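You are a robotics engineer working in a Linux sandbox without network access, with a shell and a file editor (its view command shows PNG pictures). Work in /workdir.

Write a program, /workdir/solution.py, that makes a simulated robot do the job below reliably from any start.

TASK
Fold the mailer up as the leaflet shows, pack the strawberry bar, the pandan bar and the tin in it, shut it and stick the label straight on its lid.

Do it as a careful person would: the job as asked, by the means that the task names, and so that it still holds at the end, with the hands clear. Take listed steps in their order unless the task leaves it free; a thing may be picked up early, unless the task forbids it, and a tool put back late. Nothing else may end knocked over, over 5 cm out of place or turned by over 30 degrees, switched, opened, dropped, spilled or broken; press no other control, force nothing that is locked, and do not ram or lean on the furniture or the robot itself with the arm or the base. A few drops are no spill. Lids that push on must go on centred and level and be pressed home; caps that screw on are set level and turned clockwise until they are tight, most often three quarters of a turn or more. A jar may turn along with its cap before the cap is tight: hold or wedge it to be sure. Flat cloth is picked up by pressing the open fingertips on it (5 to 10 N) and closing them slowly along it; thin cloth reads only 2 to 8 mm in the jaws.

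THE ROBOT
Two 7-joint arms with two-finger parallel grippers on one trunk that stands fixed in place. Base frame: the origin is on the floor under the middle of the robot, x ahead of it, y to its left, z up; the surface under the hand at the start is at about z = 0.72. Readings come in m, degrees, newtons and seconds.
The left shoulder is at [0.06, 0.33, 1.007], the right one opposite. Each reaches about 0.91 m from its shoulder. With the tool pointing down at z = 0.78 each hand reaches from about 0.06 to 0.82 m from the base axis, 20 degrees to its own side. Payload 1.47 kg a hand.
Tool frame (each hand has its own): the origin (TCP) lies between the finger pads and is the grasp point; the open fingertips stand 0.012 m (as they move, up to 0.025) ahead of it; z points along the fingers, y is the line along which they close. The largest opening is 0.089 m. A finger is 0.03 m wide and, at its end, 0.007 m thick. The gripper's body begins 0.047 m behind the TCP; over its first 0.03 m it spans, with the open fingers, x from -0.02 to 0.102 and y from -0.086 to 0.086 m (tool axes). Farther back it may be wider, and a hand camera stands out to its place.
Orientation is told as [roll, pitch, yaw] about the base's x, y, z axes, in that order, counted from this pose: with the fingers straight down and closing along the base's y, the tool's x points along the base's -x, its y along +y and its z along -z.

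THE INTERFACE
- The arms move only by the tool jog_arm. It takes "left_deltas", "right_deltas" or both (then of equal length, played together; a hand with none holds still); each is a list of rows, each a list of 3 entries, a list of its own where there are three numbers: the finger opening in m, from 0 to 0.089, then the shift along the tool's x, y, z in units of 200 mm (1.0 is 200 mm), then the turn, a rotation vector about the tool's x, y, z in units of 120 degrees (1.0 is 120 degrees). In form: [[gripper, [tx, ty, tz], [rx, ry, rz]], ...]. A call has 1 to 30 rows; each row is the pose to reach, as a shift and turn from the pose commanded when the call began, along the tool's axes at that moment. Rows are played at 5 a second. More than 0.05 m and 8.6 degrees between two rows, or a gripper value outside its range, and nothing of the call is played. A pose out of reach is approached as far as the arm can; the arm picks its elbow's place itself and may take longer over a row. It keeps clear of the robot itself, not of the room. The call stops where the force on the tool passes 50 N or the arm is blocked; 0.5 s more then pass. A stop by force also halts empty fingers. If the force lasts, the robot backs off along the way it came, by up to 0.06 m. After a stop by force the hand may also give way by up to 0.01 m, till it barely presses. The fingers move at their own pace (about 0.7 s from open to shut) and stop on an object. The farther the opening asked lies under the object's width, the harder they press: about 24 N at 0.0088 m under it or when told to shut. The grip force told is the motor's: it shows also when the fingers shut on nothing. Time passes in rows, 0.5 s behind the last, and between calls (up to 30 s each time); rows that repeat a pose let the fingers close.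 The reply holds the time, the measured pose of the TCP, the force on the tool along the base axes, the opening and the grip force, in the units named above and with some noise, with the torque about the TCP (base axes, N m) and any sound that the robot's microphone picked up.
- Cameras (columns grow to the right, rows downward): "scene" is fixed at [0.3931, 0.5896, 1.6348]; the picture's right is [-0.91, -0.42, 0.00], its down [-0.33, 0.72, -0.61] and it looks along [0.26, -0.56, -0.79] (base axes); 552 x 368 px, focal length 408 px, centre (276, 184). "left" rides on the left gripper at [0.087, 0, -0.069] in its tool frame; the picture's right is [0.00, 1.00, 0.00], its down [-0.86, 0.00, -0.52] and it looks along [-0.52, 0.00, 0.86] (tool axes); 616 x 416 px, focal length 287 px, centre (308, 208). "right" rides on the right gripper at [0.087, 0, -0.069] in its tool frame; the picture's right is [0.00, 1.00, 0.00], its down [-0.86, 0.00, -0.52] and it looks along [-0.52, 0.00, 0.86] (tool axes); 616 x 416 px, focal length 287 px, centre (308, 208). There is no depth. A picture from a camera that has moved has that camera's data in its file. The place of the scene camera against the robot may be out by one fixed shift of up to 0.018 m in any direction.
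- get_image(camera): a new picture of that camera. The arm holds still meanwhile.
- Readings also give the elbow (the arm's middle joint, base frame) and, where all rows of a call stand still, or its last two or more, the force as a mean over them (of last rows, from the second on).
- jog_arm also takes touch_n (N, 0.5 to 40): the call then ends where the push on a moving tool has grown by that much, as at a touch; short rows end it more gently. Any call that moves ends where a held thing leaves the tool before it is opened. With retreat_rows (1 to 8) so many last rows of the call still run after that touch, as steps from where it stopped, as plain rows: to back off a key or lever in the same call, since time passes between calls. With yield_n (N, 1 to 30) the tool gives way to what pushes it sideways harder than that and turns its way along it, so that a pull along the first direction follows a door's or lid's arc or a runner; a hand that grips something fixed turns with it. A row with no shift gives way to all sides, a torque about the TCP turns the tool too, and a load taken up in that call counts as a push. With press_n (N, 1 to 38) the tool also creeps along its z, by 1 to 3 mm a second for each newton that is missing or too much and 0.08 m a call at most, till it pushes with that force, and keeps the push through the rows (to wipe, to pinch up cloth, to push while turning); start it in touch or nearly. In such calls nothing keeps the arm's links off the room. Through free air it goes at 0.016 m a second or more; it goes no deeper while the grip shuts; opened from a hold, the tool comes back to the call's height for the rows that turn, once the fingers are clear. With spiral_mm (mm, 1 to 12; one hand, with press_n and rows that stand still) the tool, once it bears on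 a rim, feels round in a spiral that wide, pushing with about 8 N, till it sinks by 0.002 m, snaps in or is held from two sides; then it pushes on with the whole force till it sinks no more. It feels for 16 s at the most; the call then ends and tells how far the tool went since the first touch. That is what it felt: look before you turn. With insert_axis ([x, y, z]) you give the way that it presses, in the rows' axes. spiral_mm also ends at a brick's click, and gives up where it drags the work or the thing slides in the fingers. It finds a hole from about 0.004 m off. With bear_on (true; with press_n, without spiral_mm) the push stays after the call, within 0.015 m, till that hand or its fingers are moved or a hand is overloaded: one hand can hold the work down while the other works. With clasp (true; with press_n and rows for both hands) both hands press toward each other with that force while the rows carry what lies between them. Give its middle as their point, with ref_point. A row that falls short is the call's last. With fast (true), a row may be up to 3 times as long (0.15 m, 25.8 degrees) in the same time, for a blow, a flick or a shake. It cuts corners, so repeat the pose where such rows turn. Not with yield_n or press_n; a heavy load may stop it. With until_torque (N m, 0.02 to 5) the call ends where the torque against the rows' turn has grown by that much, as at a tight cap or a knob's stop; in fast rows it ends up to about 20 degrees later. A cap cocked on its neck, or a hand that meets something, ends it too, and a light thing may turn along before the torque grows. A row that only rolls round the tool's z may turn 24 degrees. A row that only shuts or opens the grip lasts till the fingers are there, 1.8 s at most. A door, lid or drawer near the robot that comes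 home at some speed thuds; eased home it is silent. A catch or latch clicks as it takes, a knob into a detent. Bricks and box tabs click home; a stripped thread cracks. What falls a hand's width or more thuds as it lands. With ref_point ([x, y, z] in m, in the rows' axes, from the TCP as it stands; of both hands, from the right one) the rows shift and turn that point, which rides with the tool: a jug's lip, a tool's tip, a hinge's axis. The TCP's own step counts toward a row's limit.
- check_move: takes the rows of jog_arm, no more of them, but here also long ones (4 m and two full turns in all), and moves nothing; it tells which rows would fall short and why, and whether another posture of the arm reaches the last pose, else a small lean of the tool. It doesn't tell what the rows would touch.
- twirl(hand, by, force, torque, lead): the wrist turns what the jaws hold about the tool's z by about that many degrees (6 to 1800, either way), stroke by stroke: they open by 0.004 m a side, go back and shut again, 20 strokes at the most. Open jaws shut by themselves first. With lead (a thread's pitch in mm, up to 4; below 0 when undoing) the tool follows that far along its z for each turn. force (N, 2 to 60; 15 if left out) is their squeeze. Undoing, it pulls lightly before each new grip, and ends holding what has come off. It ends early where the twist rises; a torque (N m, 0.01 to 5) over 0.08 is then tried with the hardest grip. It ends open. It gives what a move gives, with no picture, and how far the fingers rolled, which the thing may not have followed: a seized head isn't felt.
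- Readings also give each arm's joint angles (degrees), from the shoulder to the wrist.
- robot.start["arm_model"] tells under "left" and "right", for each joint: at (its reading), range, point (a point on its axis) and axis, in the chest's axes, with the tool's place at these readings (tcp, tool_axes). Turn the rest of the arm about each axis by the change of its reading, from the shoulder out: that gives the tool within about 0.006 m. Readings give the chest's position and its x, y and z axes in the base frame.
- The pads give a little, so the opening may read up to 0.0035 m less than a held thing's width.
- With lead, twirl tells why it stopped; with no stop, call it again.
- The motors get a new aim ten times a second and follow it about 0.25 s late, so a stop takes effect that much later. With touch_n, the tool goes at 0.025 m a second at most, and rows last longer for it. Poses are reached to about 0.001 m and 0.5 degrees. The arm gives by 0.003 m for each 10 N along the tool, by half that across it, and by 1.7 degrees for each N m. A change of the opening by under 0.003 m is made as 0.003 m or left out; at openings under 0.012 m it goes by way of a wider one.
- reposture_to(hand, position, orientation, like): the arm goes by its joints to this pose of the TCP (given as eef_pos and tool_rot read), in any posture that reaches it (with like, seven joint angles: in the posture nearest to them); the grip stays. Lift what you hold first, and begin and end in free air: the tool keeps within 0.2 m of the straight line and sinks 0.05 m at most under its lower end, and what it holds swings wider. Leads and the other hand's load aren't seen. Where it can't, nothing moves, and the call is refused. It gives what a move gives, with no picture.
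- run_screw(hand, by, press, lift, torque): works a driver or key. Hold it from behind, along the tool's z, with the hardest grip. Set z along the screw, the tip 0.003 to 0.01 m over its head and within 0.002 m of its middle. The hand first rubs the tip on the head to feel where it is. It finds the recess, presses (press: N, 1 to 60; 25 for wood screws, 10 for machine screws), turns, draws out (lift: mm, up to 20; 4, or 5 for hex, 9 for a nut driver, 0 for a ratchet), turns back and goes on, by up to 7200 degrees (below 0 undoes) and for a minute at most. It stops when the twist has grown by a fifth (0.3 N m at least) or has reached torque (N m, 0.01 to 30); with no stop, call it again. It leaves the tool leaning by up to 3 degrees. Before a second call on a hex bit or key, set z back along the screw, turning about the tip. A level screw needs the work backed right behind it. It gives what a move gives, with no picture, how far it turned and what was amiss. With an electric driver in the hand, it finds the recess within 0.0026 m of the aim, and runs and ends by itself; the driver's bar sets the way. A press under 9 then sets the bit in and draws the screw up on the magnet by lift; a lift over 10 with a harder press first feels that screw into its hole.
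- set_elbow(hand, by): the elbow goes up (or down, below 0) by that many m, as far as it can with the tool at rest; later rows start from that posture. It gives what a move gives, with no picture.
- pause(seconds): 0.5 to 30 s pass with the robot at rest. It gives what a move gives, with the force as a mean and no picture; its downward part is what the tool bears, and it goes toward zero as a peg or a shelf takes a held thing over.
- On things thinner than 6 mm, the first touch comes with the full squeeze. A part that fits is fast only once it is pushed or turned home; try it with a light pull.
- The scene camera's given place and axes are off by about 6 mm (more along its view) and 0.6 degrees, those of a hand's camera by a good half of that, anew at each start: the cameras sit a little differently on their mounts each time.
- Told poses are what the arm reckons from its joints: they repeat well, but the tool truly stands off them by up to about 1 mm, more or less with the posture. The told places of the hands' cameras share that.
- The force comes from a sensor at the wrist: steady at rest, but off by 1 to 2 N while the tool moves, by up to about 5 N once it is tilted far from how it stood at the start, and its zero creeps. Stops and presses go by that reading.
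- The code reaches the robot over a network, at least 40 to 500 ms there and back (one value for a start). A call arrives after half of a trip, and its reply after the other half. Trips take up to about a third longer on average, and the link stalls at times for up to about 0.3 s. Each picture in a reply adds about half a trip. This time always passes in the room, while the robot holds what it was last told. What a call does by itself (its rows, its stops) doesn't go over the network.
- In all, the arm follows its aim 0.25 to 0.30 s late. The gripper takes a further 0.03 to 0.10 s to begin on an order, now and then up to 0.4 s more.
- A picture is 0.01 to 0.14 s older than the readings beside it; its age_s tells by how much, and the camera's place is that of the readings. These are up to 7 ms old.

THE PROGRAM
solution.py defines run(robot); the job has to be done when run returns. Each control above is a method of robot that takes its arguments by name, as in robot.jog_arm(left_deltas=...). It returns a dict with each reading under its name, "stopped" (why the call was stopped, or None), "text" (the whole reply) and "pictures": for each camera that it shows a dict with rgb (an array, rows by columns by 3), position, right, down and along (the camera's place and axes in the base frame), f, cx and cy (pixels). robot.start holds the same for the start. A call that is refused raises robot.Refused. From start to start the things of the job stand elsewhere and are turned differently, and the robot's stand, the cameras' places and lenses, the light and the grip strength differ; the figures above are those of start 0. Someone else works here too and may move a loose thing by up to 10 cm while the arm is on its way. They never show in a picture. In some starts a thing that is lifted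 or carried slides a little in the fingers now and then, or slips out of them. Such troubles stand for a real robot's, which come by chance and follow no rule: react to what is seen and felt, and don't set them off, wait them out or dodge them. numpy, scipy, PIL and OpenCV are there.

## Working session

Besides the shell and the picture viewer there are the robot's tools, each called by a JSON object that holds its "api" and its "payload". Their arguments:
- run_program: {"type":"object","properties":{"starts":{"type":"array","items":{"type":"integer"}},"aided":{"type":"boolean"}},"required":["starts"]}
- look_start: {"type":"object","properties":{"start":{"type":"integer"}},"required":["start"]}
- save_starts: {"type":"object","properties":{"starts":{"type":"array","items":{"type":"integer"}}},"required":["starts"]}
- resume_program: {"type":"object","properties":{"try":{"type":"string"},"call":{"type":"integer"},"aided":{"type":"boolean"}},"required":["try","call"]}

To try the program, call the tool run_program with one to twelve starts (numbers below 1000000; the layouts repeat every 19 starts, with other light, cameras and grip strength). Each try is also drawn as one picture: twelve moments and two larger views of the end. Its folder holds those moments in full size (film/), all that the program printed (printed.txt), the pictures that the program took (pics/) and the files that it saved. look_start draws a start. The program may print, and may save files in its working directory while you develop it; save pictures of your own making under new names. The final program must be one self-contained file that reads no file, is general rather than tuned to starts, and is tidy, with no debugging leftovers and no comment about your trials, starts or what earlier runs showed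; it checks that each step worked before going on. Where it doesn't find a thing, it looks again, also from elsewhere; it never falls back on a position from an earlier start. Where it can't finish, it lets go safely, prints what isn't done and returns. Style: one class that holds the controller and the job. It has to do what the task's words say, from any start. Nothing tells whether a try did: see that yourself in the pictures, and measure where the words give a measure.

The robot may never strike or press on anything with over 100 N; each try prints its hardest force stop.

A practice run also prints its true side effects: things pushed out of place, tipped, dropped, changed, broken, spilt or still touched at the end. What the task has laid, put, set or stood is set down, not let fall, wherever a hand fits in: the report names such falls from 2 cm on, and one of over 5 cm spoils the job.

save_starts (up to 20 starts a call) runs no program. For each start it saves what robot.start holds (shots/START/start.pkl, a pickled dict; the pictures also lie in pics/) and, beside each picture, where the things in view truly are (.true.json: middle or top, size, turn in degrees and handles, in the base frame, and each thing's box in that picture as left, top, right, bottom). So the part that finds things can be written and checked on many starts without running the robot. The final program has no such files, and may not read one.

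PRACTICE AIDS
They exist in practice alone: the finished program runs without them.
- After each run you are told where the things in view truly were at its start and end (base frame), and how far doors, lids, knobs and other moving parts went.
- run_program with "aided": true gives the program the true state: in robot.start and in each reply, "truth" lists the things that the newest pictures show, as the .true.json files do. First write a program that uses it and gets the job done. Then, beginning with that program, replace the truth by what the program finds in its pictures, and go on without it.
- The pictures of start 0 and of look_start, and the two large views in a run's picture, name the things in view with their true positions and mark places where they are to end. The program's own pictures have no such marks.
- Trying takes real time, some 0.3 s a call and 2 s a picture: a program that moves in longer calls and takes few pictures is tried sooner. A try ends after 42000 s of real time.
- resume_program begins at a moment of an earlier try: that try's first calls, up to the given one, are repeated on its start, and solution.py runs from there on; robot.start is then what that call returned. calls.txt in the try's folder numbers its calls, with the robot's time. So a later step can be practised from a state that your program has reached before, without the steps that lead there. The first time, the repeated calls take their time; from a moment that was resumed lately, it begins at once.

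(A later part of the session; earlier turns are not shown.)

View /workdir/v/a.png

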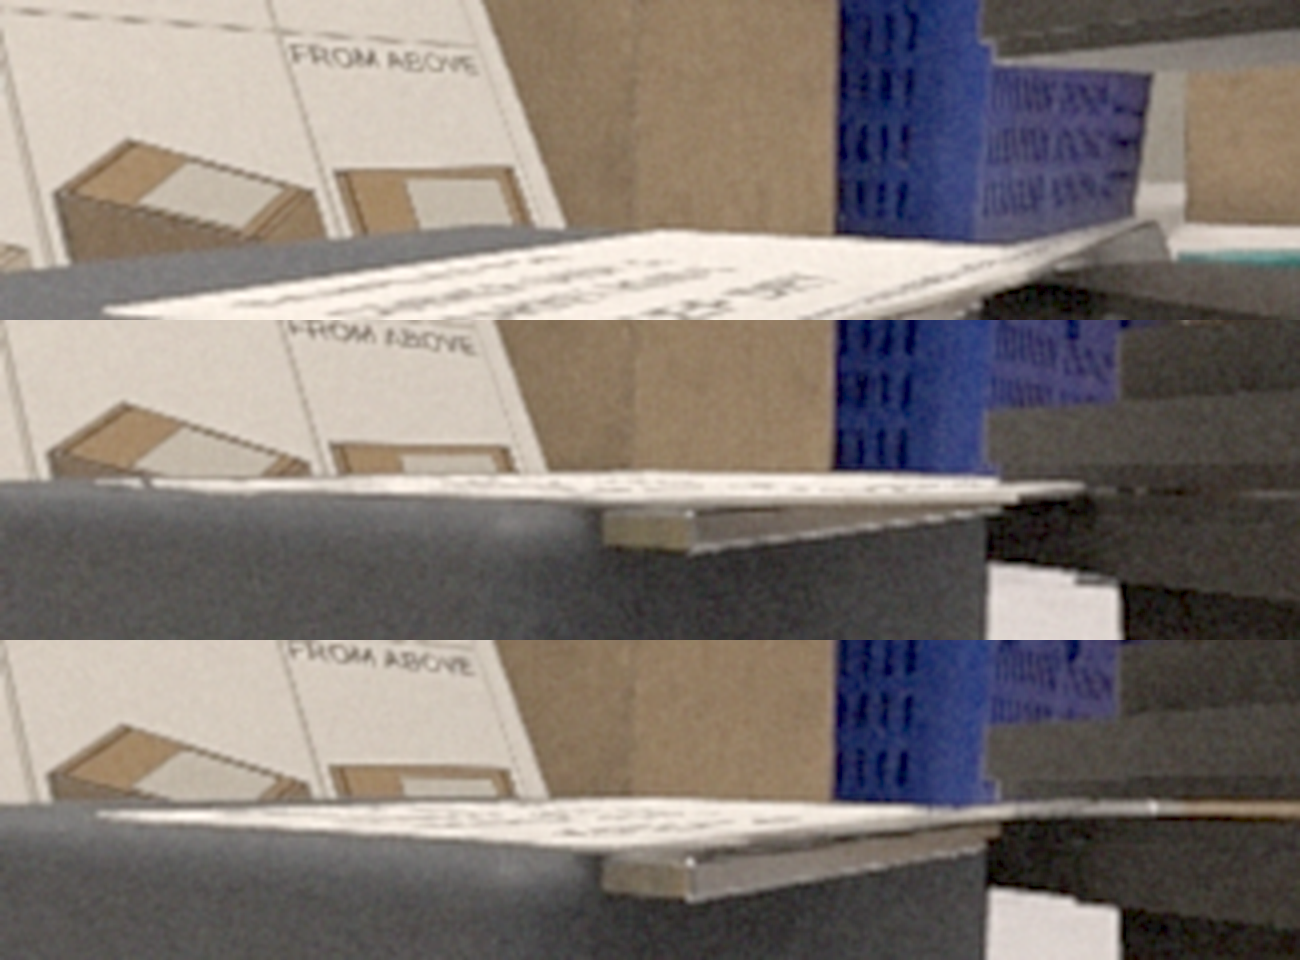

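```bash
cd /workdir && ls && cat core.py
```

```text
__pycache__
core.py
dev.py
e1.py
e2.py
e3.py
e4.py
fitk.py
fold.py
geo.py
job.py
kin.py
lg.py
lib0.py
lib1.py
lib2.py
m2.py
mk.sh
model.py
pack.py
pics
runs
shape.py
shots
solution.py
st.py
start0
t1.py
t2.py
t3.py
t4.py
t5.py
t6.py
t7.py
tools_geo.py
tools_list.py
up.py
v
vis.py
import re

import cv2
import numpy as np
from scipy.spatial.transform import Rotation

HANDS = ('left', 'right')
X, Y, Z = np.eye(3)
DOWN = np.diag([-1., 1., -1.])
HALF_TURN = np.diag([-1., -1., 1.])
JOINT_STIFFNESS = np.array([380., 450., 1500., 2500., 1500., 330., 1e4])
OPEN = 89.
CLEAR = 330.


def sin(deg):
    return np.sin(np.radians(deg))


def cos(deg):
    return np.cos(np.radians(deg))


def compass(deg):
    return np.array([cos(deg), sin(deg), 0.])


def turn(axis, deg):
    return cv2.Rodrigues(np.radians(deg) * np.asarray(axis, float))[0]


def tool(camera, lean_x=0., lean_y=0.):
    """Fingers down, the camera toward a compass angle, the wrist leaning toward +x and +y."""
    return turn(Y, lean_x) @ turn(X, -lean_y) @ turn(Z, camera - 180) @ DOWN


def finger_reach(opening):
    """How far the fingertips stand ahead of the TCP."""
    return np.sqrt(55. ** 2 - (opening / 2 - 9) ** 2) - 29.9


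def pose(point, axes, opening=0., offset=(0, 0, 0)):
    """The pose (TCP, axes, opening) that puts a point, offset from between the fingertips, at point."""
    return np.asarray(point, float) - axes @ (offset + finger_reach(opening) * Z), axes, opening


def shifted(p, by):
    return p[0] + by, p[1], p[2]


def up(p, by):
    return shifted(p, by * Z)


def opened(p, opening):
    return p[0], p[1], opening


def flipped(p):
    return p[0], p[1] @ HALF_TURN, p[2]


class Setback(Exception):
    pass


class Job:
    def __init__(self, robot):
        self.robot = robot
        self.reply = robot.start
        self.aim = {h: self.measured(h) for h in HANDS}
        self.chain = {h: self.read_chain(h) for h in HANDS}
        self.table = 720.
        self.held = {}
        self.set_frame((0, 0, 0))

    # ---- frames and readings

    def set_frame(self, place, side=1):
        """Work in the frame at (x, y, yaw) on the table; side -1 mirrors it and swaps the hands."""
        self.origin = np.array([place[0], place[1], self.table])
        self.mirror = np.diag([1., side, 1.])
        self.axes = turn(Z, place[2]) @ self.mirror
        self.side = side
        self.near, self.far = HANDS[::side]

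    def to_base(self, p):
        return self.origin + self.axes @ p[0], self.axes @ p[1] @ self.mirror, p[2]

    def to_frame(self, p):
        return self.axes.T @ (p[0] - self.origin), self.axes.T @ p[1] @ self.mirror, p[2]

    def measured(self, hand):
        axes = Rotation.from_euler('xyz', self.reply[hand + '_tool_rot'], degrees=True).as_matrix() @ DOWN
        return 1000 * np.array(self.reply[hand + '_eef_pos']), axes, self.opening(hand)

    def opening(self, hand):
        return float(np.clip(1000 * self.reply[hand + '_grip_width'], 0, OPEN))

    def aimed(self, hand):
        return self.to_frame(self.aim[hand])

    def actual(self, hand):
        return self.to_frame(self.measured(hand))

    def force(self, hand):
        return self.axes.T @ self.reply[hand + '_contact_force']

    # ---- arm model

    def read_chain(self, hand):
        model, chest = self.robot.start['arm_model'][hand], np.array(self.robot.start['chest position'])
        axis = np.array(model['axis'])
        axis /= np.linalg.norm(axis, axis=1)[:, None]
        cross = np.array([np.cross(np.eye(3), a) for a in axis])
        return dict(at=np.radians(model['at']), limit=np.radians(model['range']), axis=axis, cross=cross,
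                    cross2=cross @ cross, point=model['point'] + chest, tcp=model['tcp'] + chest,
                    axes=Rotation.from_matrix(np.array(model['tool_axes']).T).as_matrix())

    def forward(self, hand, q):
        """TCP (m), tool axes, and each joint's point and axis at the joint angles q."""
        c = self.chain[hand]
        d = (q - c['at'])[:, None, None]
        turns = np.eye(3) + np.sin(d) * c['cross'] + (1 - np.cos(d)) * c['cross2']
        rot, shift, points, axes = np.eye(3), np.zeros(3), np.empty((7, 3)), np.empty((7, 3))
        for i in range(7):
            points[i], axes[i] = rot @ c['point'][i] + shift, rot @ c['axis'][i]
            rot = rot @ turns[i]
            shift = points[i] - rot @ c['point'][i]
        return rot @ c['tcp'] + shift, rot @ c['axes'], points, axes

    def inverse(self, hand, target, q, rest=None):
        """Joint angles near q that reach a base-frame pose, or None."""
        low, high = self.chain[hand]['limit'].T
        for _ in range(40):
            tcp, rot, points, axes = self.forward(hand, q)
            error = np.r_[target[0] / 1000 - tcp, 0.3 * Rotation.from_matrix(target[1] @ rot.T).as_rotvec()]
            jac = np.vstack([np.cross(axes, tcp - points).T, 0.3 * axes.T])
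            inv = jac.T @ np.linalg.inv(jac @ jac.T + 1e-4 * np.eye(6))
            step = inv @ error
            if rest is not None:
                pull = 0.3 * (rest - q) * [0, 0, 1, 0, 0.3, 0, 0]
                step += pull - inv @ (jac @ pull)
            size = np.abs(step).max()
            q = np.clip(q + step * min(1, 0.3 / (size + 1e-9)), low + 0.02, high - 0.02)
            if size < 3e-3:
                break
        return q if np.linalg.norm(error) < 0.003 else None

    def posture(self, hand, path):
        """The most comfortable way to follow a path: its ease (degrees to spare) and first joint angles."""
        c = self.chain[hand]
        targets = [self.to_base(p) for p in path]
        away = targets[0][0] / 1000 - c['point'][0]
        heading = np.degrees(np.arctan2(away[1], away[0])) * c['axis'][0][2]
        best = -99., None
        for elbow, wrist in ((0, 0), (0, 80), (0, -80), (40, 60), (-40, -60), (40, -60), (-40, 60)):
            for spin in (-115, 0, 115):
                rest = np.radians([heading - elbow, 10, elbow, 115, wrist, 60, spin])
                angles = [self.inverse(hand, targets[0], rest, rest)]
                while angles[-1] is not None and len(angles) < len(targets):
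                    angles.append(self.inverse(hand, targets[len(angles)], angles[-1]))
                if angles[-1] is None:
                    continue
                q, limit = np.degrees(angles), np.degrees(c['limit'])
                ease = min(40, (q - limit[:, 0]).min(), (limit[:, 1] - q).min(), 1.5 * (178 - q[:, 3].max()),
                           q[:, 3].min() - 25)
                ease -= 0.05 * np.abs(q[:, [2, 4]]).max(0).sum()
                if ease > best[0]:
                    best = ease, q[0]
            if best[0] > 30:
                break
        return best

    def compliance(self, hand):
        """How many mm the tool gives for each newton on it."""
        tcp, _, points, axes = self.forward(hand, np.radians(self.reply[hand + '_joint angles']))
        jac = self.axes.T @ np.cross(axes, tcp - points).T
        return 1000 * (jac / JOINT_STIFFNESS) @ jac.T + 0.05 * np.eye(3)

    # ---- moves

    def call(self, name, **arguments):
        self.reply = getattr(self.robot, name)(**arguments)
        return self.reply

    def rows(self, paths, step, angle):
        """Cut the hands' paths (of equal length) into rows of at most step mm and angle degrees."""
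        last = {h: self.aim[h] for h in paths}
        rows = {h: [] for h in paths}
        for stage in zip(*paths.values()):
            goal = {h: self.to_base(p) for h, p in zip(paths, stage)}
            spin = {h: Rotation.from_matrix(last[h][1].T @ goal[h][1]).as_rotvec(degrees=True) for h in paths}
            count = max(max(np.linalg.norm(goal[h][0] - last[h][0]) / step, np.linalg.norm(spin[h]) / angle)
                        for h in paths)
            count = max(1, int(np.ceil(count - 1e-3)))
            for h in paths:
                for part in np.arange(1, count + 1) / count:
                    rows[h].append((last[h][0] + part * (goal[h][0] - last[h][0]),
                                    last[h][1] @ turn(spin[h], part), goal[h][2]))
            last = goal
        return rows

    def deltas(self, hand, rows):
        place, axes, _ = self.aim[hand]
        return [[float(g) / 1000, (axes.T @ (p - place) / 200).tolist(),
                 (Rotation.from_matrix(axes.T @ r).as_rotvec(degrees=True) / 120).tolist()] for p, r, g in rows]

    def move(self, hand, *path, other=None, step=35, angle=7.5, settle=0, carrying=False, **options):
        """Follow the path (and the other hand its own); False where the robot stopped or fell short."""
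        paths = {hand: path}
        if other:
            paths[HANDS[hand == 'left']] = other
        rows = {h: r + r[-1:] * settle for h, r in self.rows(paths, step, angle).items()}
        while rows[hand]:
            size = int(np.ceil(len(rows[hand]) / np.ceil(len(rows[hand]) / 22)))
            reply = self.call('jog_arm', **{h + '_deltas': self.deltas(h, r[:size]) for h, r in rows.items()}, **options)
            self.aim.update({h: r[size - 1] for h, r in rows.items()})
            if reply['stopped']:
                self.recover_aims(rows)
                if carrying or 'held thing left' not in reply['text']:
                    return False
                size = int(re.search(r'in row (\d+)', reply['text']).group(1))
                ahead = self.rows({h: [self.to_frame(r[size - 1])] for h, r in rows.items()}, step, angle)
                rows = {h: ahead[h] + r[size:] for h, r in rows.items()}
            elif 'out of reach' in reply['text'] or 'would meet' in reply['text']:
                self.aim.update({h: opened(self.measured(h), self.aim[h][2]) for h in rows})
                return False
            else:
                rows = {h: r[size:] for h, r in rows.items()}
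        return True

    def recover_aims(self, moving):
        """A stop makes both arms aim where they stand: take that over, and restore a hold on the card."""
        holds = {h: self.aimed(h) for h in self.held if h not in moving}
        self.aim = {h: opened(self.measured(h), self.aim[h][2]) for h in HANDS}
        stop = self.reply
        for h, at in holds.items():
            self.move(h, at, step=5)
        self.reply = {**self.reply, 'text': stop['text']}

    def rise(self, hand, height=CLEAR):
        here = self.aimed(hand)
        if here[0][2] < height - 5:
            self.move(hand, up(here, height - here[0][2]), step=45)

    def repose(self, hand, target, angles):
        place, axes, _ = target
        self.call('reposture_to', hand=hand, position=(place / 1000).tolist(), like=angles.tolist(),
                  orientation=Rotation.from_matrix(axes @ DOWN).as_euler('xyz', degrees=True).tolist())
        self.aim[hand] = place, axes, self.aim[hand][2]

    def park(self, hand):
        """Take a free hand up and out to its side, into a known posture."""
        sign = 1 if hand == 'left' else -1
        home = np.array([380., 400. * sign, self.table + CLEAR]), tool(0), 0.
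        if np.linalg.norm(self.aim[hand][0] - home[0]) > 10:
            self.rise(hand)
            self.repose(hand, home, self.posture(hand, [self.to_frame(home)])[1])

    def approach(self, hand, path, height=CLEAR):
        """Bring a free hand high over the path's first pose, in a posture that can follow all of it."""
        over = up(path[0], max(0, height - path[0][0][2]))
        ease, angles = self.posture(hand, [over, *path])
        if angles is None:
            raise Setback(f'the {hand} arm cannot reach its work')
        self.rise(hand, height)
        self.repose(hand, self.to_base(over), angles)
        return ease

    def touch(self, hand, goal, force=3, step=3):
        """Move toward goal until something is felt; the pose there, or None."""
        start = self.aimed(hand)[0]
        if self.move(hand, goal, step=step, touch_n=force):
            return None
        way = (goal[0] - start) / np.linalg.norm(goal[0] - start)
        stop = start + (self.actual(hand)[0] - start) @ way * way, *goal[1:]
        self.aim[hand] = self.to_base(stop)
        return stop

    def bear(self, hand, at, force, tries=3, within=1.5, along=np.eye(3)):
        """Aim past a pose until the force on the tool is the wanted one (along some directions)."""
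        give = self.compliance(hand)
        offset = -give @ force
        for _ in range(tries):
            self.move(hand, shifted(at, offset), step=4, settle=1)
            error = along @ (force - self.force(hand))
            if np.linalg.norm(error) < within:
                break
            offset = offset - give @ error

    def hold_down(self, hand, at, force=28):
        """Pin the card to the table with closed fingertips."""
        at = self.touch(hand, up(at, -8), step=4)
        if at is None:
            raise Setback('no card under the holding hand')
        self.held[hand] = at
        self.bear(hand, self.held[hand], force * Z, within=3)

    def let_up(self, hand, by=30):
        at = self.held.pop(hand)
        self.move(hand, at, step=5)
        self.move(hand, up(at, by))
```

```bash
cd /workdir && cat shape.py pack.py st.py dev.py mk.sh
```

```text
# The blank in mm: x toward the lid, y to the left. Each panel: parent, hinge point, hinge axis, outline.
def blank_panels():
    def box(x0, x1, y0, y1):
        return [(x0, y0), (x1, y0), (x1, y1), (x0, y1)]

    panels = {
        'floor': (None, (0, 0), X, box(-56.4, 56.4, -93, 93)),
        'front': ('floor', (-56.4, 0), Y, box(-131, -56.4, -90, 90)),
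        'back': ('floor', (56.4, 0), -Y, box(56.4, 131.7, -90, 90)),
        'lid': ('back', (131.7, 0), -Y, box(131.7, 241.5, -82, 82)),
        'tuck': ('lid', (241.5, 0), -Y, [(241.5, -77.5), (290, -77.5), (304, -71.5), (310, -57.5),
                                         (310, 57.5), (304, 71.5), (290, 77.5), (241.5, 77.5)])}
    ear = [(58.5, 89.8), (129, 89.8), (127.5, 117), (113.5, 142), (58.5, 142)]
    for side, sign in (('left ', 1), ('right ', -1)):
        for name, parent, hinge, outline in (
                ('back ear', 'back', 89.8, ear),
                ('front ear', 'front', 89.8, [(-x, y) for x, y in ear]),
                ('outer', 'floor', 93, box(-57.5, 57.5, 93, 168.4)),
                ('top', side + 'outer', 168.4, box(-54, 54, 168.4, 175.2)),
                ('inner', side + 'top', 175.2, [(-53.5, 175.2), (53.5, 175.2), (50.5, 248.5), (-50.5, 248.5)]),
                ('wing', 'lid', 81.8, [(134.5, 81.8), (235, 81.8), (212, 147.5), (180, 147.5), (160, 130), (144, 108)])):
            panels[side + name] = parent, (0, sign * hinge), sign * X, [(x, sign * y) for x, y in outline]
    return panels


PANELS = blank_panels()

# Lifting by an edge: fold angle, push on the edge (N), fingertip past the edge, yaw, pitch, roll, opening.
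BACK_LIFT = [(5, 6, 6, -28, 6, 14), (12, 5.5, 6, -27, 8, 16), (22, 5, 6, -26, 10, 18), (35, 4, 7, -23, 10, 20),
             (50, 2, 8, -17, 10, 20), (65, 0, 10, -10, 10, 20), (80, 0, 13, -3, 10, 20), (90, 0, 15, 0, 5, 20)]
FRONT_LIFT = [(12, 6.5, 6, -9, 5, 14, 89), (20, 6.5, 6, -8, 7, 14, 89), (30, 6, 6, -7, 10, 12, 89),
              (40, 5, 7, -5, 12, 10, 89), (48, 4, 8, -3, 14, 8, 76), (55, 3, 9, -2, 14, 8, 60),
              (62, 2, 10, 0, 14, 8, 44), (70, 0, 11, 0, 14, 8, 28)]
SIDE_LIFT = [(5, 4.5, 6, -9, 5, 14, 89), (12, 4, 6, -9, 7, 14, 89), (22, 4, 6, -8, 10, 12, 89),
             (35, 3, 7, -6, 14, 10, 89), (50, 2, 8, -3, 18, 6, 75), (62, 0, 10, 0, 20, 3, 55),
             (74, 0, 12, 0, 20, 0, 35), (84, 0, 12, 0, 20, 0, 18)]
# Bending the back wall over: fold angle, radius, fingertip past that, y, lean toward x, lean toward y.
BACK_CREASE = [(26, 180, 14, 120, 12, 24), (28, 164, 14, 120, 12, 24), (42, 164, 14, 120, 12, 24),
               (56, 164, 14, 120, 12, 24), (70, 164, 14, 120, 10, 24), (84, 164, 14, 120, 10, 24),
               (98, 146, 0, 116, 8, 24), (112, 142, 0, 108, 6, 22), (124, 136, 0, 92, 4, 18),
               (128, 115, 0, 66, 4, 12), (126, 88, 0, 50, 4, 8), (124, 63, 0, 40, 4, 6), (160, 62, 0, 40, 4, 6)]
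# Sweeping an ear: angle round its hinge, radius, height, camera, lean toward x, lean toward y.
EAR_SWEEP = {
    1: [(-68, 50, 14, 0, 12, 44), (-30, 46, 14, 0, 8, 44), (0, 45, 14, 0, 6, 44), (25, 45, 15, 0, 3, 44),
        (45, 45, 17, 3, 0, 45), (65, 45, 19, 6, -3, 46), (85, 44, 22, 10, -5, 46), (105, 44, 22, 14, -6, 46),
        (120, 44, 21, 17, -6, 46), (133, 44, 20, 20, -6, 46)],
    -1: [(-70, 54, 11, 0, -12, 28), (-30, 46, 11, 0, -10, 28), (0, 45, 11, 0, -9, 28), (25, 45, 13, 4, -6, 28),
         (45, 45, 16, 10, -3, 30), (65, 45, 19, 18, 0, 32), (85, 44, 22, 26, 0, 34), (105, 44, 22, 32, 0, 36),
         (120, 44, 21, 36, 0, 38), (133, 44, 20, 38, 0, 40)]}


def panel_frames(folds):
    """Each panel's rotation and shift from the flat blank, for the given fold angles."""
    frames = {None: (np.eye(3), np.zeros(3))}
    for name, (parent, hinge, axis, _) in PANELS.items():
        rot, shift = frames[parent]
        fold, pivot = turn(axis, folds.get(name, 0)), np.array([*hinge, 1.5])
        frames[name] = rot @ fold, shift + rot @ (pivot - fold @ pivot)
    return frames


def panel_point(folds, name, point):
    rot, shift = panel_frames(folds)[name]
    return rot @ point + shift


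def hook_axes(outward, aside, yaw, pitch, roll):
    """Fingers closing along a compass angle, the wrist leaning outward by pitch and aside by roll."""
    return turn(Z, outward - aside * yaw) @ turn(Y, pitch) @ turn(X, -aside * roll) @ tool(90)


def on_hinge(hinge, outward, aside, along, angle, radius, depth, yaw, pitch, roll, opening=OPEN):
    """The outer finger's trailing corner against the underside of a panel turned by angle about its hinge."""
    point = (compass(outward) * (hinge + radius * cos(angle) + 1.5 * sin(angle)) + compass(outward + 90) * along
             + Z * (1.5 + radius * sin(angle) - 1.5 * cos(angle)))
    return pose(point, hook_axes(outward, aside, yaw, pitch, roll), opening, (14 * aside, opening / 2, -depth))


def on_wing(angle, radius, depth, yaw, pitch, roll, along=121):
    return on_hinge(56.4, 0, 1, along, angle, radius, depth, yaw, pitch, roll)


def on_front(*how):
    return flipped(on_hinge(56.4, 180, -1, -58, *how))


# Things to pack: width in the jaws, height, the hand's lean, the grip's place along it, its x in the box.
ITEMS = {'tin': (52, 25, -18, 0, 24), 'strawberry bar': (42, 18, -3, -20, 2), 'pandan bar': (42, 18, -3, -20, 2)}

# Sweeping a lid wing: fold angle, the hand's lean toward x and toward y.
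WING_SWEEP = [(-22, 18, 25), (0, 18, 27), (30, 15, 35), (60, 5, 42), (90, -15, 40), (120, -32, 25), (140, -40, 12),
              (156, -42, 3)]


def against(point, normal, axes):
    """Closed fingertips set against a face, over a point of it."""
    return pose(point + normal * (np.abs(normal @ axes) @ [15.5, 6.5, 0]), axes)


def on_lid(lid, name, reach, y=0., tuck=0., height=0.):
    """A point of the lid's or the tuck flap's outer face, reach from its hinge, with the box folded up."""
    return panel_point({'back': 90, 'lid': lid, 'tuck': tuck}, name, (PANELS[name][1][0] + reach, y, height))

    # ---- packing

    def take(self, hand, place, item):
        """Pick a thing up from (x, y, z, yaw); gives its foot's pose in the tool's axes."""
        width, _, lean, ahead, _ = ITEMS[item]
        grips = [pose(place[:3] + compass(yaw) * ahead + Z * (4 + 15 * sin(-lean)), turn(Z, yaw) @ tool(180, lean), width)
                 for yaw in (place[3], place[3] + 180)]
        grip = max(grips, key=lambda p: self.posture(hand, [up(p, 200), p])[0])
        self.approach(hand, [grip])
        self.move(hand, opened(up(grip, 60), width + 24), step=45)
        self.move(hand, opened(grip, width + 24), step=15)
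        for g in (width + 4, width - 3):
            self.move(hand, opened(grip, g), settle=3)
        self.S('grip', hand)
        self.move(hand, opened(up(grip, 30), width - 3), step=10, carrying=True, settle=3)
        self.S('lifted', hand)

    def put(self, hand, item, y, pushed):
        width, height, lean, ahead, x = ITEMS[item]
        axes = tool(180, lean)
        down = pose([x + ahead, y, 3 + 4 + 15 * sin(-lean)], axes, width)
        held = lambda p: opened(p, self.aim[hand][2])
        entry = shifted(down, [-30, 0, 130])
        self.approach(hand, [held(entry), held(down)])
        self.move(hand, held(entry), held(up(down, 80)), step=30, carrying=True)
        self.move(hand, held(up(down, 6)), step=15, carrying=True)
        self.S('low', hand)
        at = self.touch(hand, held(up(down, -5)), force=5, step=2) or down
        self.S(f'down {at[0][2] - down[0][2]:.1f}', hand)
        self.move(hand, opened(up(at, 0.5), width + 5), settle=2)
        above = up(down, height + 2)
        self.move(hand, opened(above, width + 5), step=12)
        if pushed is not None:
            way = np.sign(pushed - y)
            finger = lambda at, z: pose([x, at - way * (width / 2 + 7.5), z], tool(180, min(lean, -10), -0.3 * (at - y)))
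            self.move(hand, opened(above, 0), finger(y - 5 * way, height + 14), settle=2)
            self.move(hand, finger(y - 5 * way, 10), finger(pushed, 10), step=8, settle=1)
            self.S('pushed', hand)
            self.move(hand, finger(pushed - 4 * way, 10), finger(pushed - 4 * way, 40), step=12)
        here = self.aimed(hand)
        self.move(hand, up(here, 50), shifted(here, [-40, 0, 110]))

    # ---- shutting

    def fold_wing(self, peak):
        near, far = self.near, self.far

        def sweep(angle):
            lean = [np.interp(angle, *np.array(WING_SWEEP).T[[0, i]]) for i in (1, 2)]
            point = panel_point({'back': 90, 'left wing': angle}, 'left wing', (198, 134, 0))
            return against(point, compass(angle), tool(90, *lean))

        path = [sweep(angle) for angle in np.r_[-22:peak - 10:15, peak]]
        start = shifted(path[0], [0, 25, 60])
        grip = pose(on_lid(0, 'tuck', 22, -35, 0, 1.5), tool(-90, 0, -25))
        self.approach(near, [start, *path[::4], path[-1]])
        self.approach(far, [grip])
        self.move(far, opened(up(grip, 70), 60), opened(grip, 60), step=25)
        self.move(far, grip, settle=2)
        self.S('held', far)
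        self.move(near, start, path[0], step=30)
        self.move(near, *path[1:5], step=10)
        self.S('38')
        self.move(near, *path[5:-1], step=10)
        self.S('140')
        self.move(near, path[-1], step=5, settle=25)
        self.S('peak')
        self.move(near, *path[-2:4:-1], shifted(path[5], [0, 50, 50]), step=15)
        self.S('rest')

    def let_go_tuck(self):
        here = opened(self.aimed(self.far), 50)
        self.move(self.far, here, settle=1)
        self.move(self.far, shifted(here, -75 * here[1][:, 2]))

    def steady_box(self):
        """The near hand bears on its side wall, clear of the wing's way."""
        pin = pose([0, 101.5, 74.5], tool(90, 0, 28))
        self.approach(self.near, [pin])
        self.move(self.near, shifted(pin, [0, 30, 60]), up(pin, 8), step=45)
        self.hold_down(self.near, pin, 24)

    def crease_tuck(self):
        far = self.far
        bend = [pose(on_lid(0, 'tuck', 44, -56, tuck, 1.5), turn(Y, -tuck) @ tool(-90, 0, -80)) for tuck in range(0, 97, 12)]
        start = opened(shifted(bend[0], [0, -60, 10]), 56)
        self.steady_box()
        self.approach(far, [start, *bend[::4]])
        self.move(far, start, opened(bend[0], 56), step=25)
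        self.move(far, bend[0], settle=2)
        self.S('pinched', far)
        self.move(far, *bend[1:], step=12, settle=15)
        self.S('tuck 96', far)
        self.move(far, *bend[-2:4:-1], step=12)
        self.let_go_tuck()
        self.pic('scene')
        self.S('tuck rest', far)

    def astride(self, lid, tuck, reach, tilt, opening=None):
        """The front finger's tip on the tuck flap and, unless an opening is given, the other's on the lid."""
        axes = tool(-90, -tilt)
        front = on_lid(lid, 'tuck', reach, -10, tuck)
        if opening is None:
            normal = np.array([cos(lid), 0, sin(lid)])
            opening = (on_lid(lid, 'lid', 0) - front) @ normal / cos(lid - tilt)
        thick = np.interp(lid + tuck - tilt, (80, 100), (6.5, 0))
        return pose(front, axes, opening, (0, opening / 2 + thick, 0))

    def tuck_in(self):
        near, far = self.near, self.far
        bend = [self.astride(0, tuck, np.interp(tuck, (57, 112), (50, 44)), 0, 80) for tuck in (30, *range(46, 113, 11))]
        swing = [self.astride(lid, 114, 42, 0.45 * lid) for lid in range(0, 63, 6)]
        self.approach(far, [bend[0], bend[-1], swing[-1]])
        self.move(far, up(bend[0], 30), bend[0], step=30)
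        self.move(far, *bend[1:5], step=6)
        self.S('79', far)
        self.move(far, *bend[5:], step=6)
        self.S('112', far)
        self.move(far, *(self.astride(0, 113, 43, 0, g) for g in (70, 60, 50)), swing[0], step=6)
        self.S('astride', far)
        self.move(far, *swing[1:4], step=8)
        self.S('18', far)
        self.move(far, *swing[4:7], step=8)
        self.S('36', far)
        self.pic('scene')
        self.move(far, *swing[7:], step=8)
        self.S('60', far)
        self.pic('scene')

        def pressing(lid, opening):
            return pose(on_lid(lid, 'lid', 74, -10), tool(-90, np.interp(lid, (60, 90), (-27, -8))), opening, (0, -opening / 2, 0))

        self.move(far, pressing(65, 52), pressing(69, 60), pressing(73, 68), step=4)
        self.S('73', far)
        self.move(far, pressing(80, 72), pressing(86, 72), step=4)
        self.S('86', far)
        self.move(far, pressing(90, 72), step=2, settle=10)
        self.S('90', far)
        self.move(far, up(pressing(90, 72), 30), shifted(pressing(90, 72), [0, -80, 120]))
        self.pic('scene'); self.S('free', far)

    def press_lid(self):
        top = pose([-40, -10, 78.3], tool(-90))
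        self.move(self.far, up(top, 30), up(top, 8), step=30, settle=2)
        for d in (0, -3, -6, -9):
            ok = Job.move(self, self.far, up(top, d), step=2, settle=2, touch_n=12)
            self.S(f'press {d} z {self.actual(self.far)[0][2] - 24.4:.1f}', self.far)
            if not ok:
                break
        self.move(self.far, up(top, 40))
        self.let_up(self.near)
        self.stand_back()

    # ---- label

    def label_grip(self, opening=0., slope=0.):
        """The pinch on the label's near edge, in a frame at the label's middle."""
        axes = turn(Y, slope) @ turn(Z, -35) @ tool(90, -89)
        return pose([-36, 4, 0], axes, opening)

    def take_label(self, height):
        hand = 'left'
        grip = shifted(self.label_grip(), [-4, 0, height + 4])
        start = opened(shifted(grip, [-45, 20, -2]), 20)
        self.approach(hand, [start, grip])
        self.move(hand, up(start, 60), start, step=45)
        self.move(hand, opened(up(grip, -2), 20), step=10, settle=2)
        f0 = self.force(hand)
        def go(d, g=0):
            Job.move(self, hand, opened(shifted(grip, d), g), step=2, settle=1, carrying=True)
            t = self.T['label']; f = self.force(hand) - f0
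            print(d, g, f.round(1), round(self.opening(hand), 1), t['centre'], t['yaw'], t['foot_top_z'], self.T['label feeder']['centre'])
            return np.linalg.norm(f)
        go([0, 0, 4], 20); go([0, 0, 8], 20); go([0, 0, 12], 20)
        self.pic('left')
        go([0, 0, 8], 12); go([0, 0, 2], 0)
        self.pic('left')
        for d in ([-2, 0, 2], [-4, 0, 2], [-7, 0, 3], [-20, 0, 4], [-40, 0, 8], [-70, 0, 20], [-70, 0, 60]):
            if go(d) > 6: break
        self.pic('left')

def at(c,side): c.set_frame(c.true_place(),side)
def st_back(c): at(c,1); c.raise_back()
def st_back2(c): at(c,1); c.stand_back(); c.crease_back()
def st_front(c): at(c,-1); c.raise_front()
def st_front2(c): at(c,-1); c.crease_front(); c.pic('scene'); c.S('walls')
def st_ears(c):
    at(c,-1); pin=c.pin_floor(); c.move(c.far,up(pin,8),step=45); c.hold_down(c.far,pin,22)
    c.fold_ear(1); c.fold_ear(-1); c.leave_floor(); c.stand_back(); c.pic('scene'); c.S('ears')
def st_side(c):
    at(c,-1); c.stand_back(); c.fold_side(); c.stand_back(); c.pic('scene'); c.S('side')
def st_move(c):
    at(c,1); c.stand_back(); x,y,_=c.true_place(); c.carry('left',(x,-60,8)); c.stand_back()
def st_ears2(c):
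    at(c,1); pin=c.pin_floor(); c.move(c.far,up(pin,8),step=45); c.hold_down(c.far,pin,22)
    c.fold_ear(1); c.fold_ear(-1); c.leave_floor(); c.stand_back(); c.pic('scene'); c.S('ears')
def st_side2(c):
    at(c,1); c.stand_back(); c.fold_side(); c.stand_back(); c.pic('scene'); c.S('side')
def rel(c,n):
    t=c.T[n]; m=c.true_place(); p=turn(Z,-m[2])@(1000*np.array(t['centre'])-[m[0],m[1],720]); return f"{n[:3]} {p.round(0)} {(t['yaw']-m[2]+90)%180-90:.0f} t{t['tilt']}"
def item(c,n,y,to):
    t=c.T[n]; c.set_frame((0,0,0)); c.take('right',(1000*t['centre'][0],1000*t['centre'][1],1000*t['foot_top_z'][0]-720,(t['yaw']+90)%180-90),n)
    at(c,1); c.put('right',n,y,to); c.pic('right'); c.S(rel(c,n),'right')
def st_tin(c): item(c,'tin',-8,-52)
def st_bar1(c): item(c,'strawberry bar',11,51)
def st_bar2(c): item(c,'pandan bar',-1,None); print(*[rel(c,n) for n in ITEMS],sep='; '); c.stand_back()
def st_wing1(c): at(c,1); c.fold_wing(156); c.let_go_tuck(); c.stand_back(); c.pic('scene'); c.S('wing')
def st_wing2(c): at(c,-1); c.fold_wing(156)
def st_tuck(c): c.let_go_tuck(); at(c,-1); c.crease_tuck()
def st_lid(c): c.tuck_in()
def st_press(c): c.press_lid(); c.pic('scene'); c.S('shut')
def st_peel(c):
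    t=c.T['label']; c.set_frame((1000*t['centre'][0],1000*t['centre'][1],(t['yaw']+180)%180-90)); c.take_label(75)

import pickle
np.set_printoptions(suppress=True)
SHORT=lambda n:n[7:].replace(' wall','').replace('left ','L').replace('right ','R').replace(' ','').replace('backear','be').replace('frontear','fe').replace('lidwing','w').replace('outer','o').replace('inner','i').replace('flap','')
class Dev(Job):
    def call(s,name,**kw):
        o=getattr(s.robot,name)(**kw); s.n+=1
        if o.get('truth'):
            s.new=set()
            for t in o['truth']: s.T[t['name']]=t; s.new.add(t['name'])
        if 'left_eef_pos' in o: s.reply=o
        s.log.append({k:v for k,v in o.items() if k!='pictures'}); s.log[-1].update(n=s.n,name=name)
        if name!='get_image':
            x=[l for l in o['text'].split('\n') if l and not l.startswith(('left_','right_','chest','time_s','stops so')) and 'joints allow' not in l]
            x=[l for l in x if not('touch_n' in kw and 'as was asked' in l) and not(name=='reposture_to' and 'went by' in l)]
            if x and name!='check_move': print(f'  !{s.n}',' / '.join(x)[:200])
        return o
    def approach(s,h,path,*a,**k):
        e=Job.approach(s,h,path,*a,**k)
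        if e<15: print('  ease',h,round(e),np.round(s.reply[h+'_joint angles']).astype(int))
        return e
    def true_place(s):
        m=s.T['mailer']; return (1000*m['centre'][0],1000*m['centre'][1],(m['yaw']+180)%180-90)
    def move(s,*a,**k):
        ok=Job.move(s,*a,**k)
        if not ok and 'touch_n' not in k: s.S('STOP',a[0]); s.pic('scene'); raise Setback('move stopped')
        return ok
    def S(s,tag,h=None):
        h=h or s.near; f=lambda v,n=1:' '.join(f'{x:.{n}f}' for x in v); m=s.T['mailer']
        c=s.axes.T@(1000*np.array(m['centre'])-s.origin)
        ang={SHORT(n):s.T[n]['now'] for n in sorted(s.new) if 'now' in s.T[n]}
        ch=' '.join(f'{k}={v:.0f}' for k,v in ang.items() if abs(v-s.shown.get(k,0))>0.9); s.shown.update({k:v for k,v in ang.items() if abs(v-s.shown.get(k,0))>0.9})
        print(f"{tag}: F {f(s.force(h))} g {s.opening(h):.0f}/{s.reply[h+'_finger_force']:.0f} | {ch} |",*([f(c,0),m['yaw'],m['tilt'] or ''] if 'mailer' in s.new and (np.abs(c[:2]).max()>1.6 or m['tilt']) else []))
    def pic(s,cam): return s.call('get_image',camera=cam)['pictures'][cam]
def run(robot):
    c=Dev.__new__(Dev)
    if RESUME:
        c.__dict__.update(pickle.load(open(f'/workdir/runs/{RESUME}/state_{STAGES[0].split(":")[0]}.pkl','rb'))); c.robot=robot; c.reply=robot.start; c.log=[]
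    else:
        c.n=0; c.log=[]; c.shown={}; c.T={t['name']:t for t in robot.start.get('truth') or []}; c.new=set(c.T); c.__init__(robot)
    try:
        for name in STAGES:
            a=name.split(':')
            pickle.dump({k:v for k,v in c.__dict__.items() if k not in('robot','reply','log')},open(f'state_{a[0]}.pkl','wb')); print(f'== {a[0]} @{c.n} t={c.reply["time_s"]:.0f}')
            if a[-1]=='stop' or globals()['st_'+a[0]](c) is False: break
    except Setback as e: print('SETBACK',e)
    finally: pickle.dump(c.log,open('log.pkl','wb'))
#!/bin/bash
# mk.sh "stage stage next:stop" [run number]
cd /workdir
R=""; [ -n "$2" ] && R=$(basename $(ls -d runs/$2*))
python3 - <<P
core=open('core.py').read(); i=core.index('class Setback')
import os
parts=[core[:i],open('shape.py').read(),'\n',core[i:]]+[open(f).read() for f in ('see.py','fold.py','pack.py') if os.path.exists(f)]
open('job.py','w').write(''.join(parts))
open('solution.py','w').write(''.join(parts)+open('dev.py').read()+open('st.py').read()+'STAGES=%r; RESUME=%r\n'%('$1'.split(),'$R'))
if '$R':
    import pickle; print('$R call',pickle.load(open('runs/$R/state_'+'$1'.split()[0]+'.pkl','rb'))['n'])
P
python3 -m py_compile solution.py
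```

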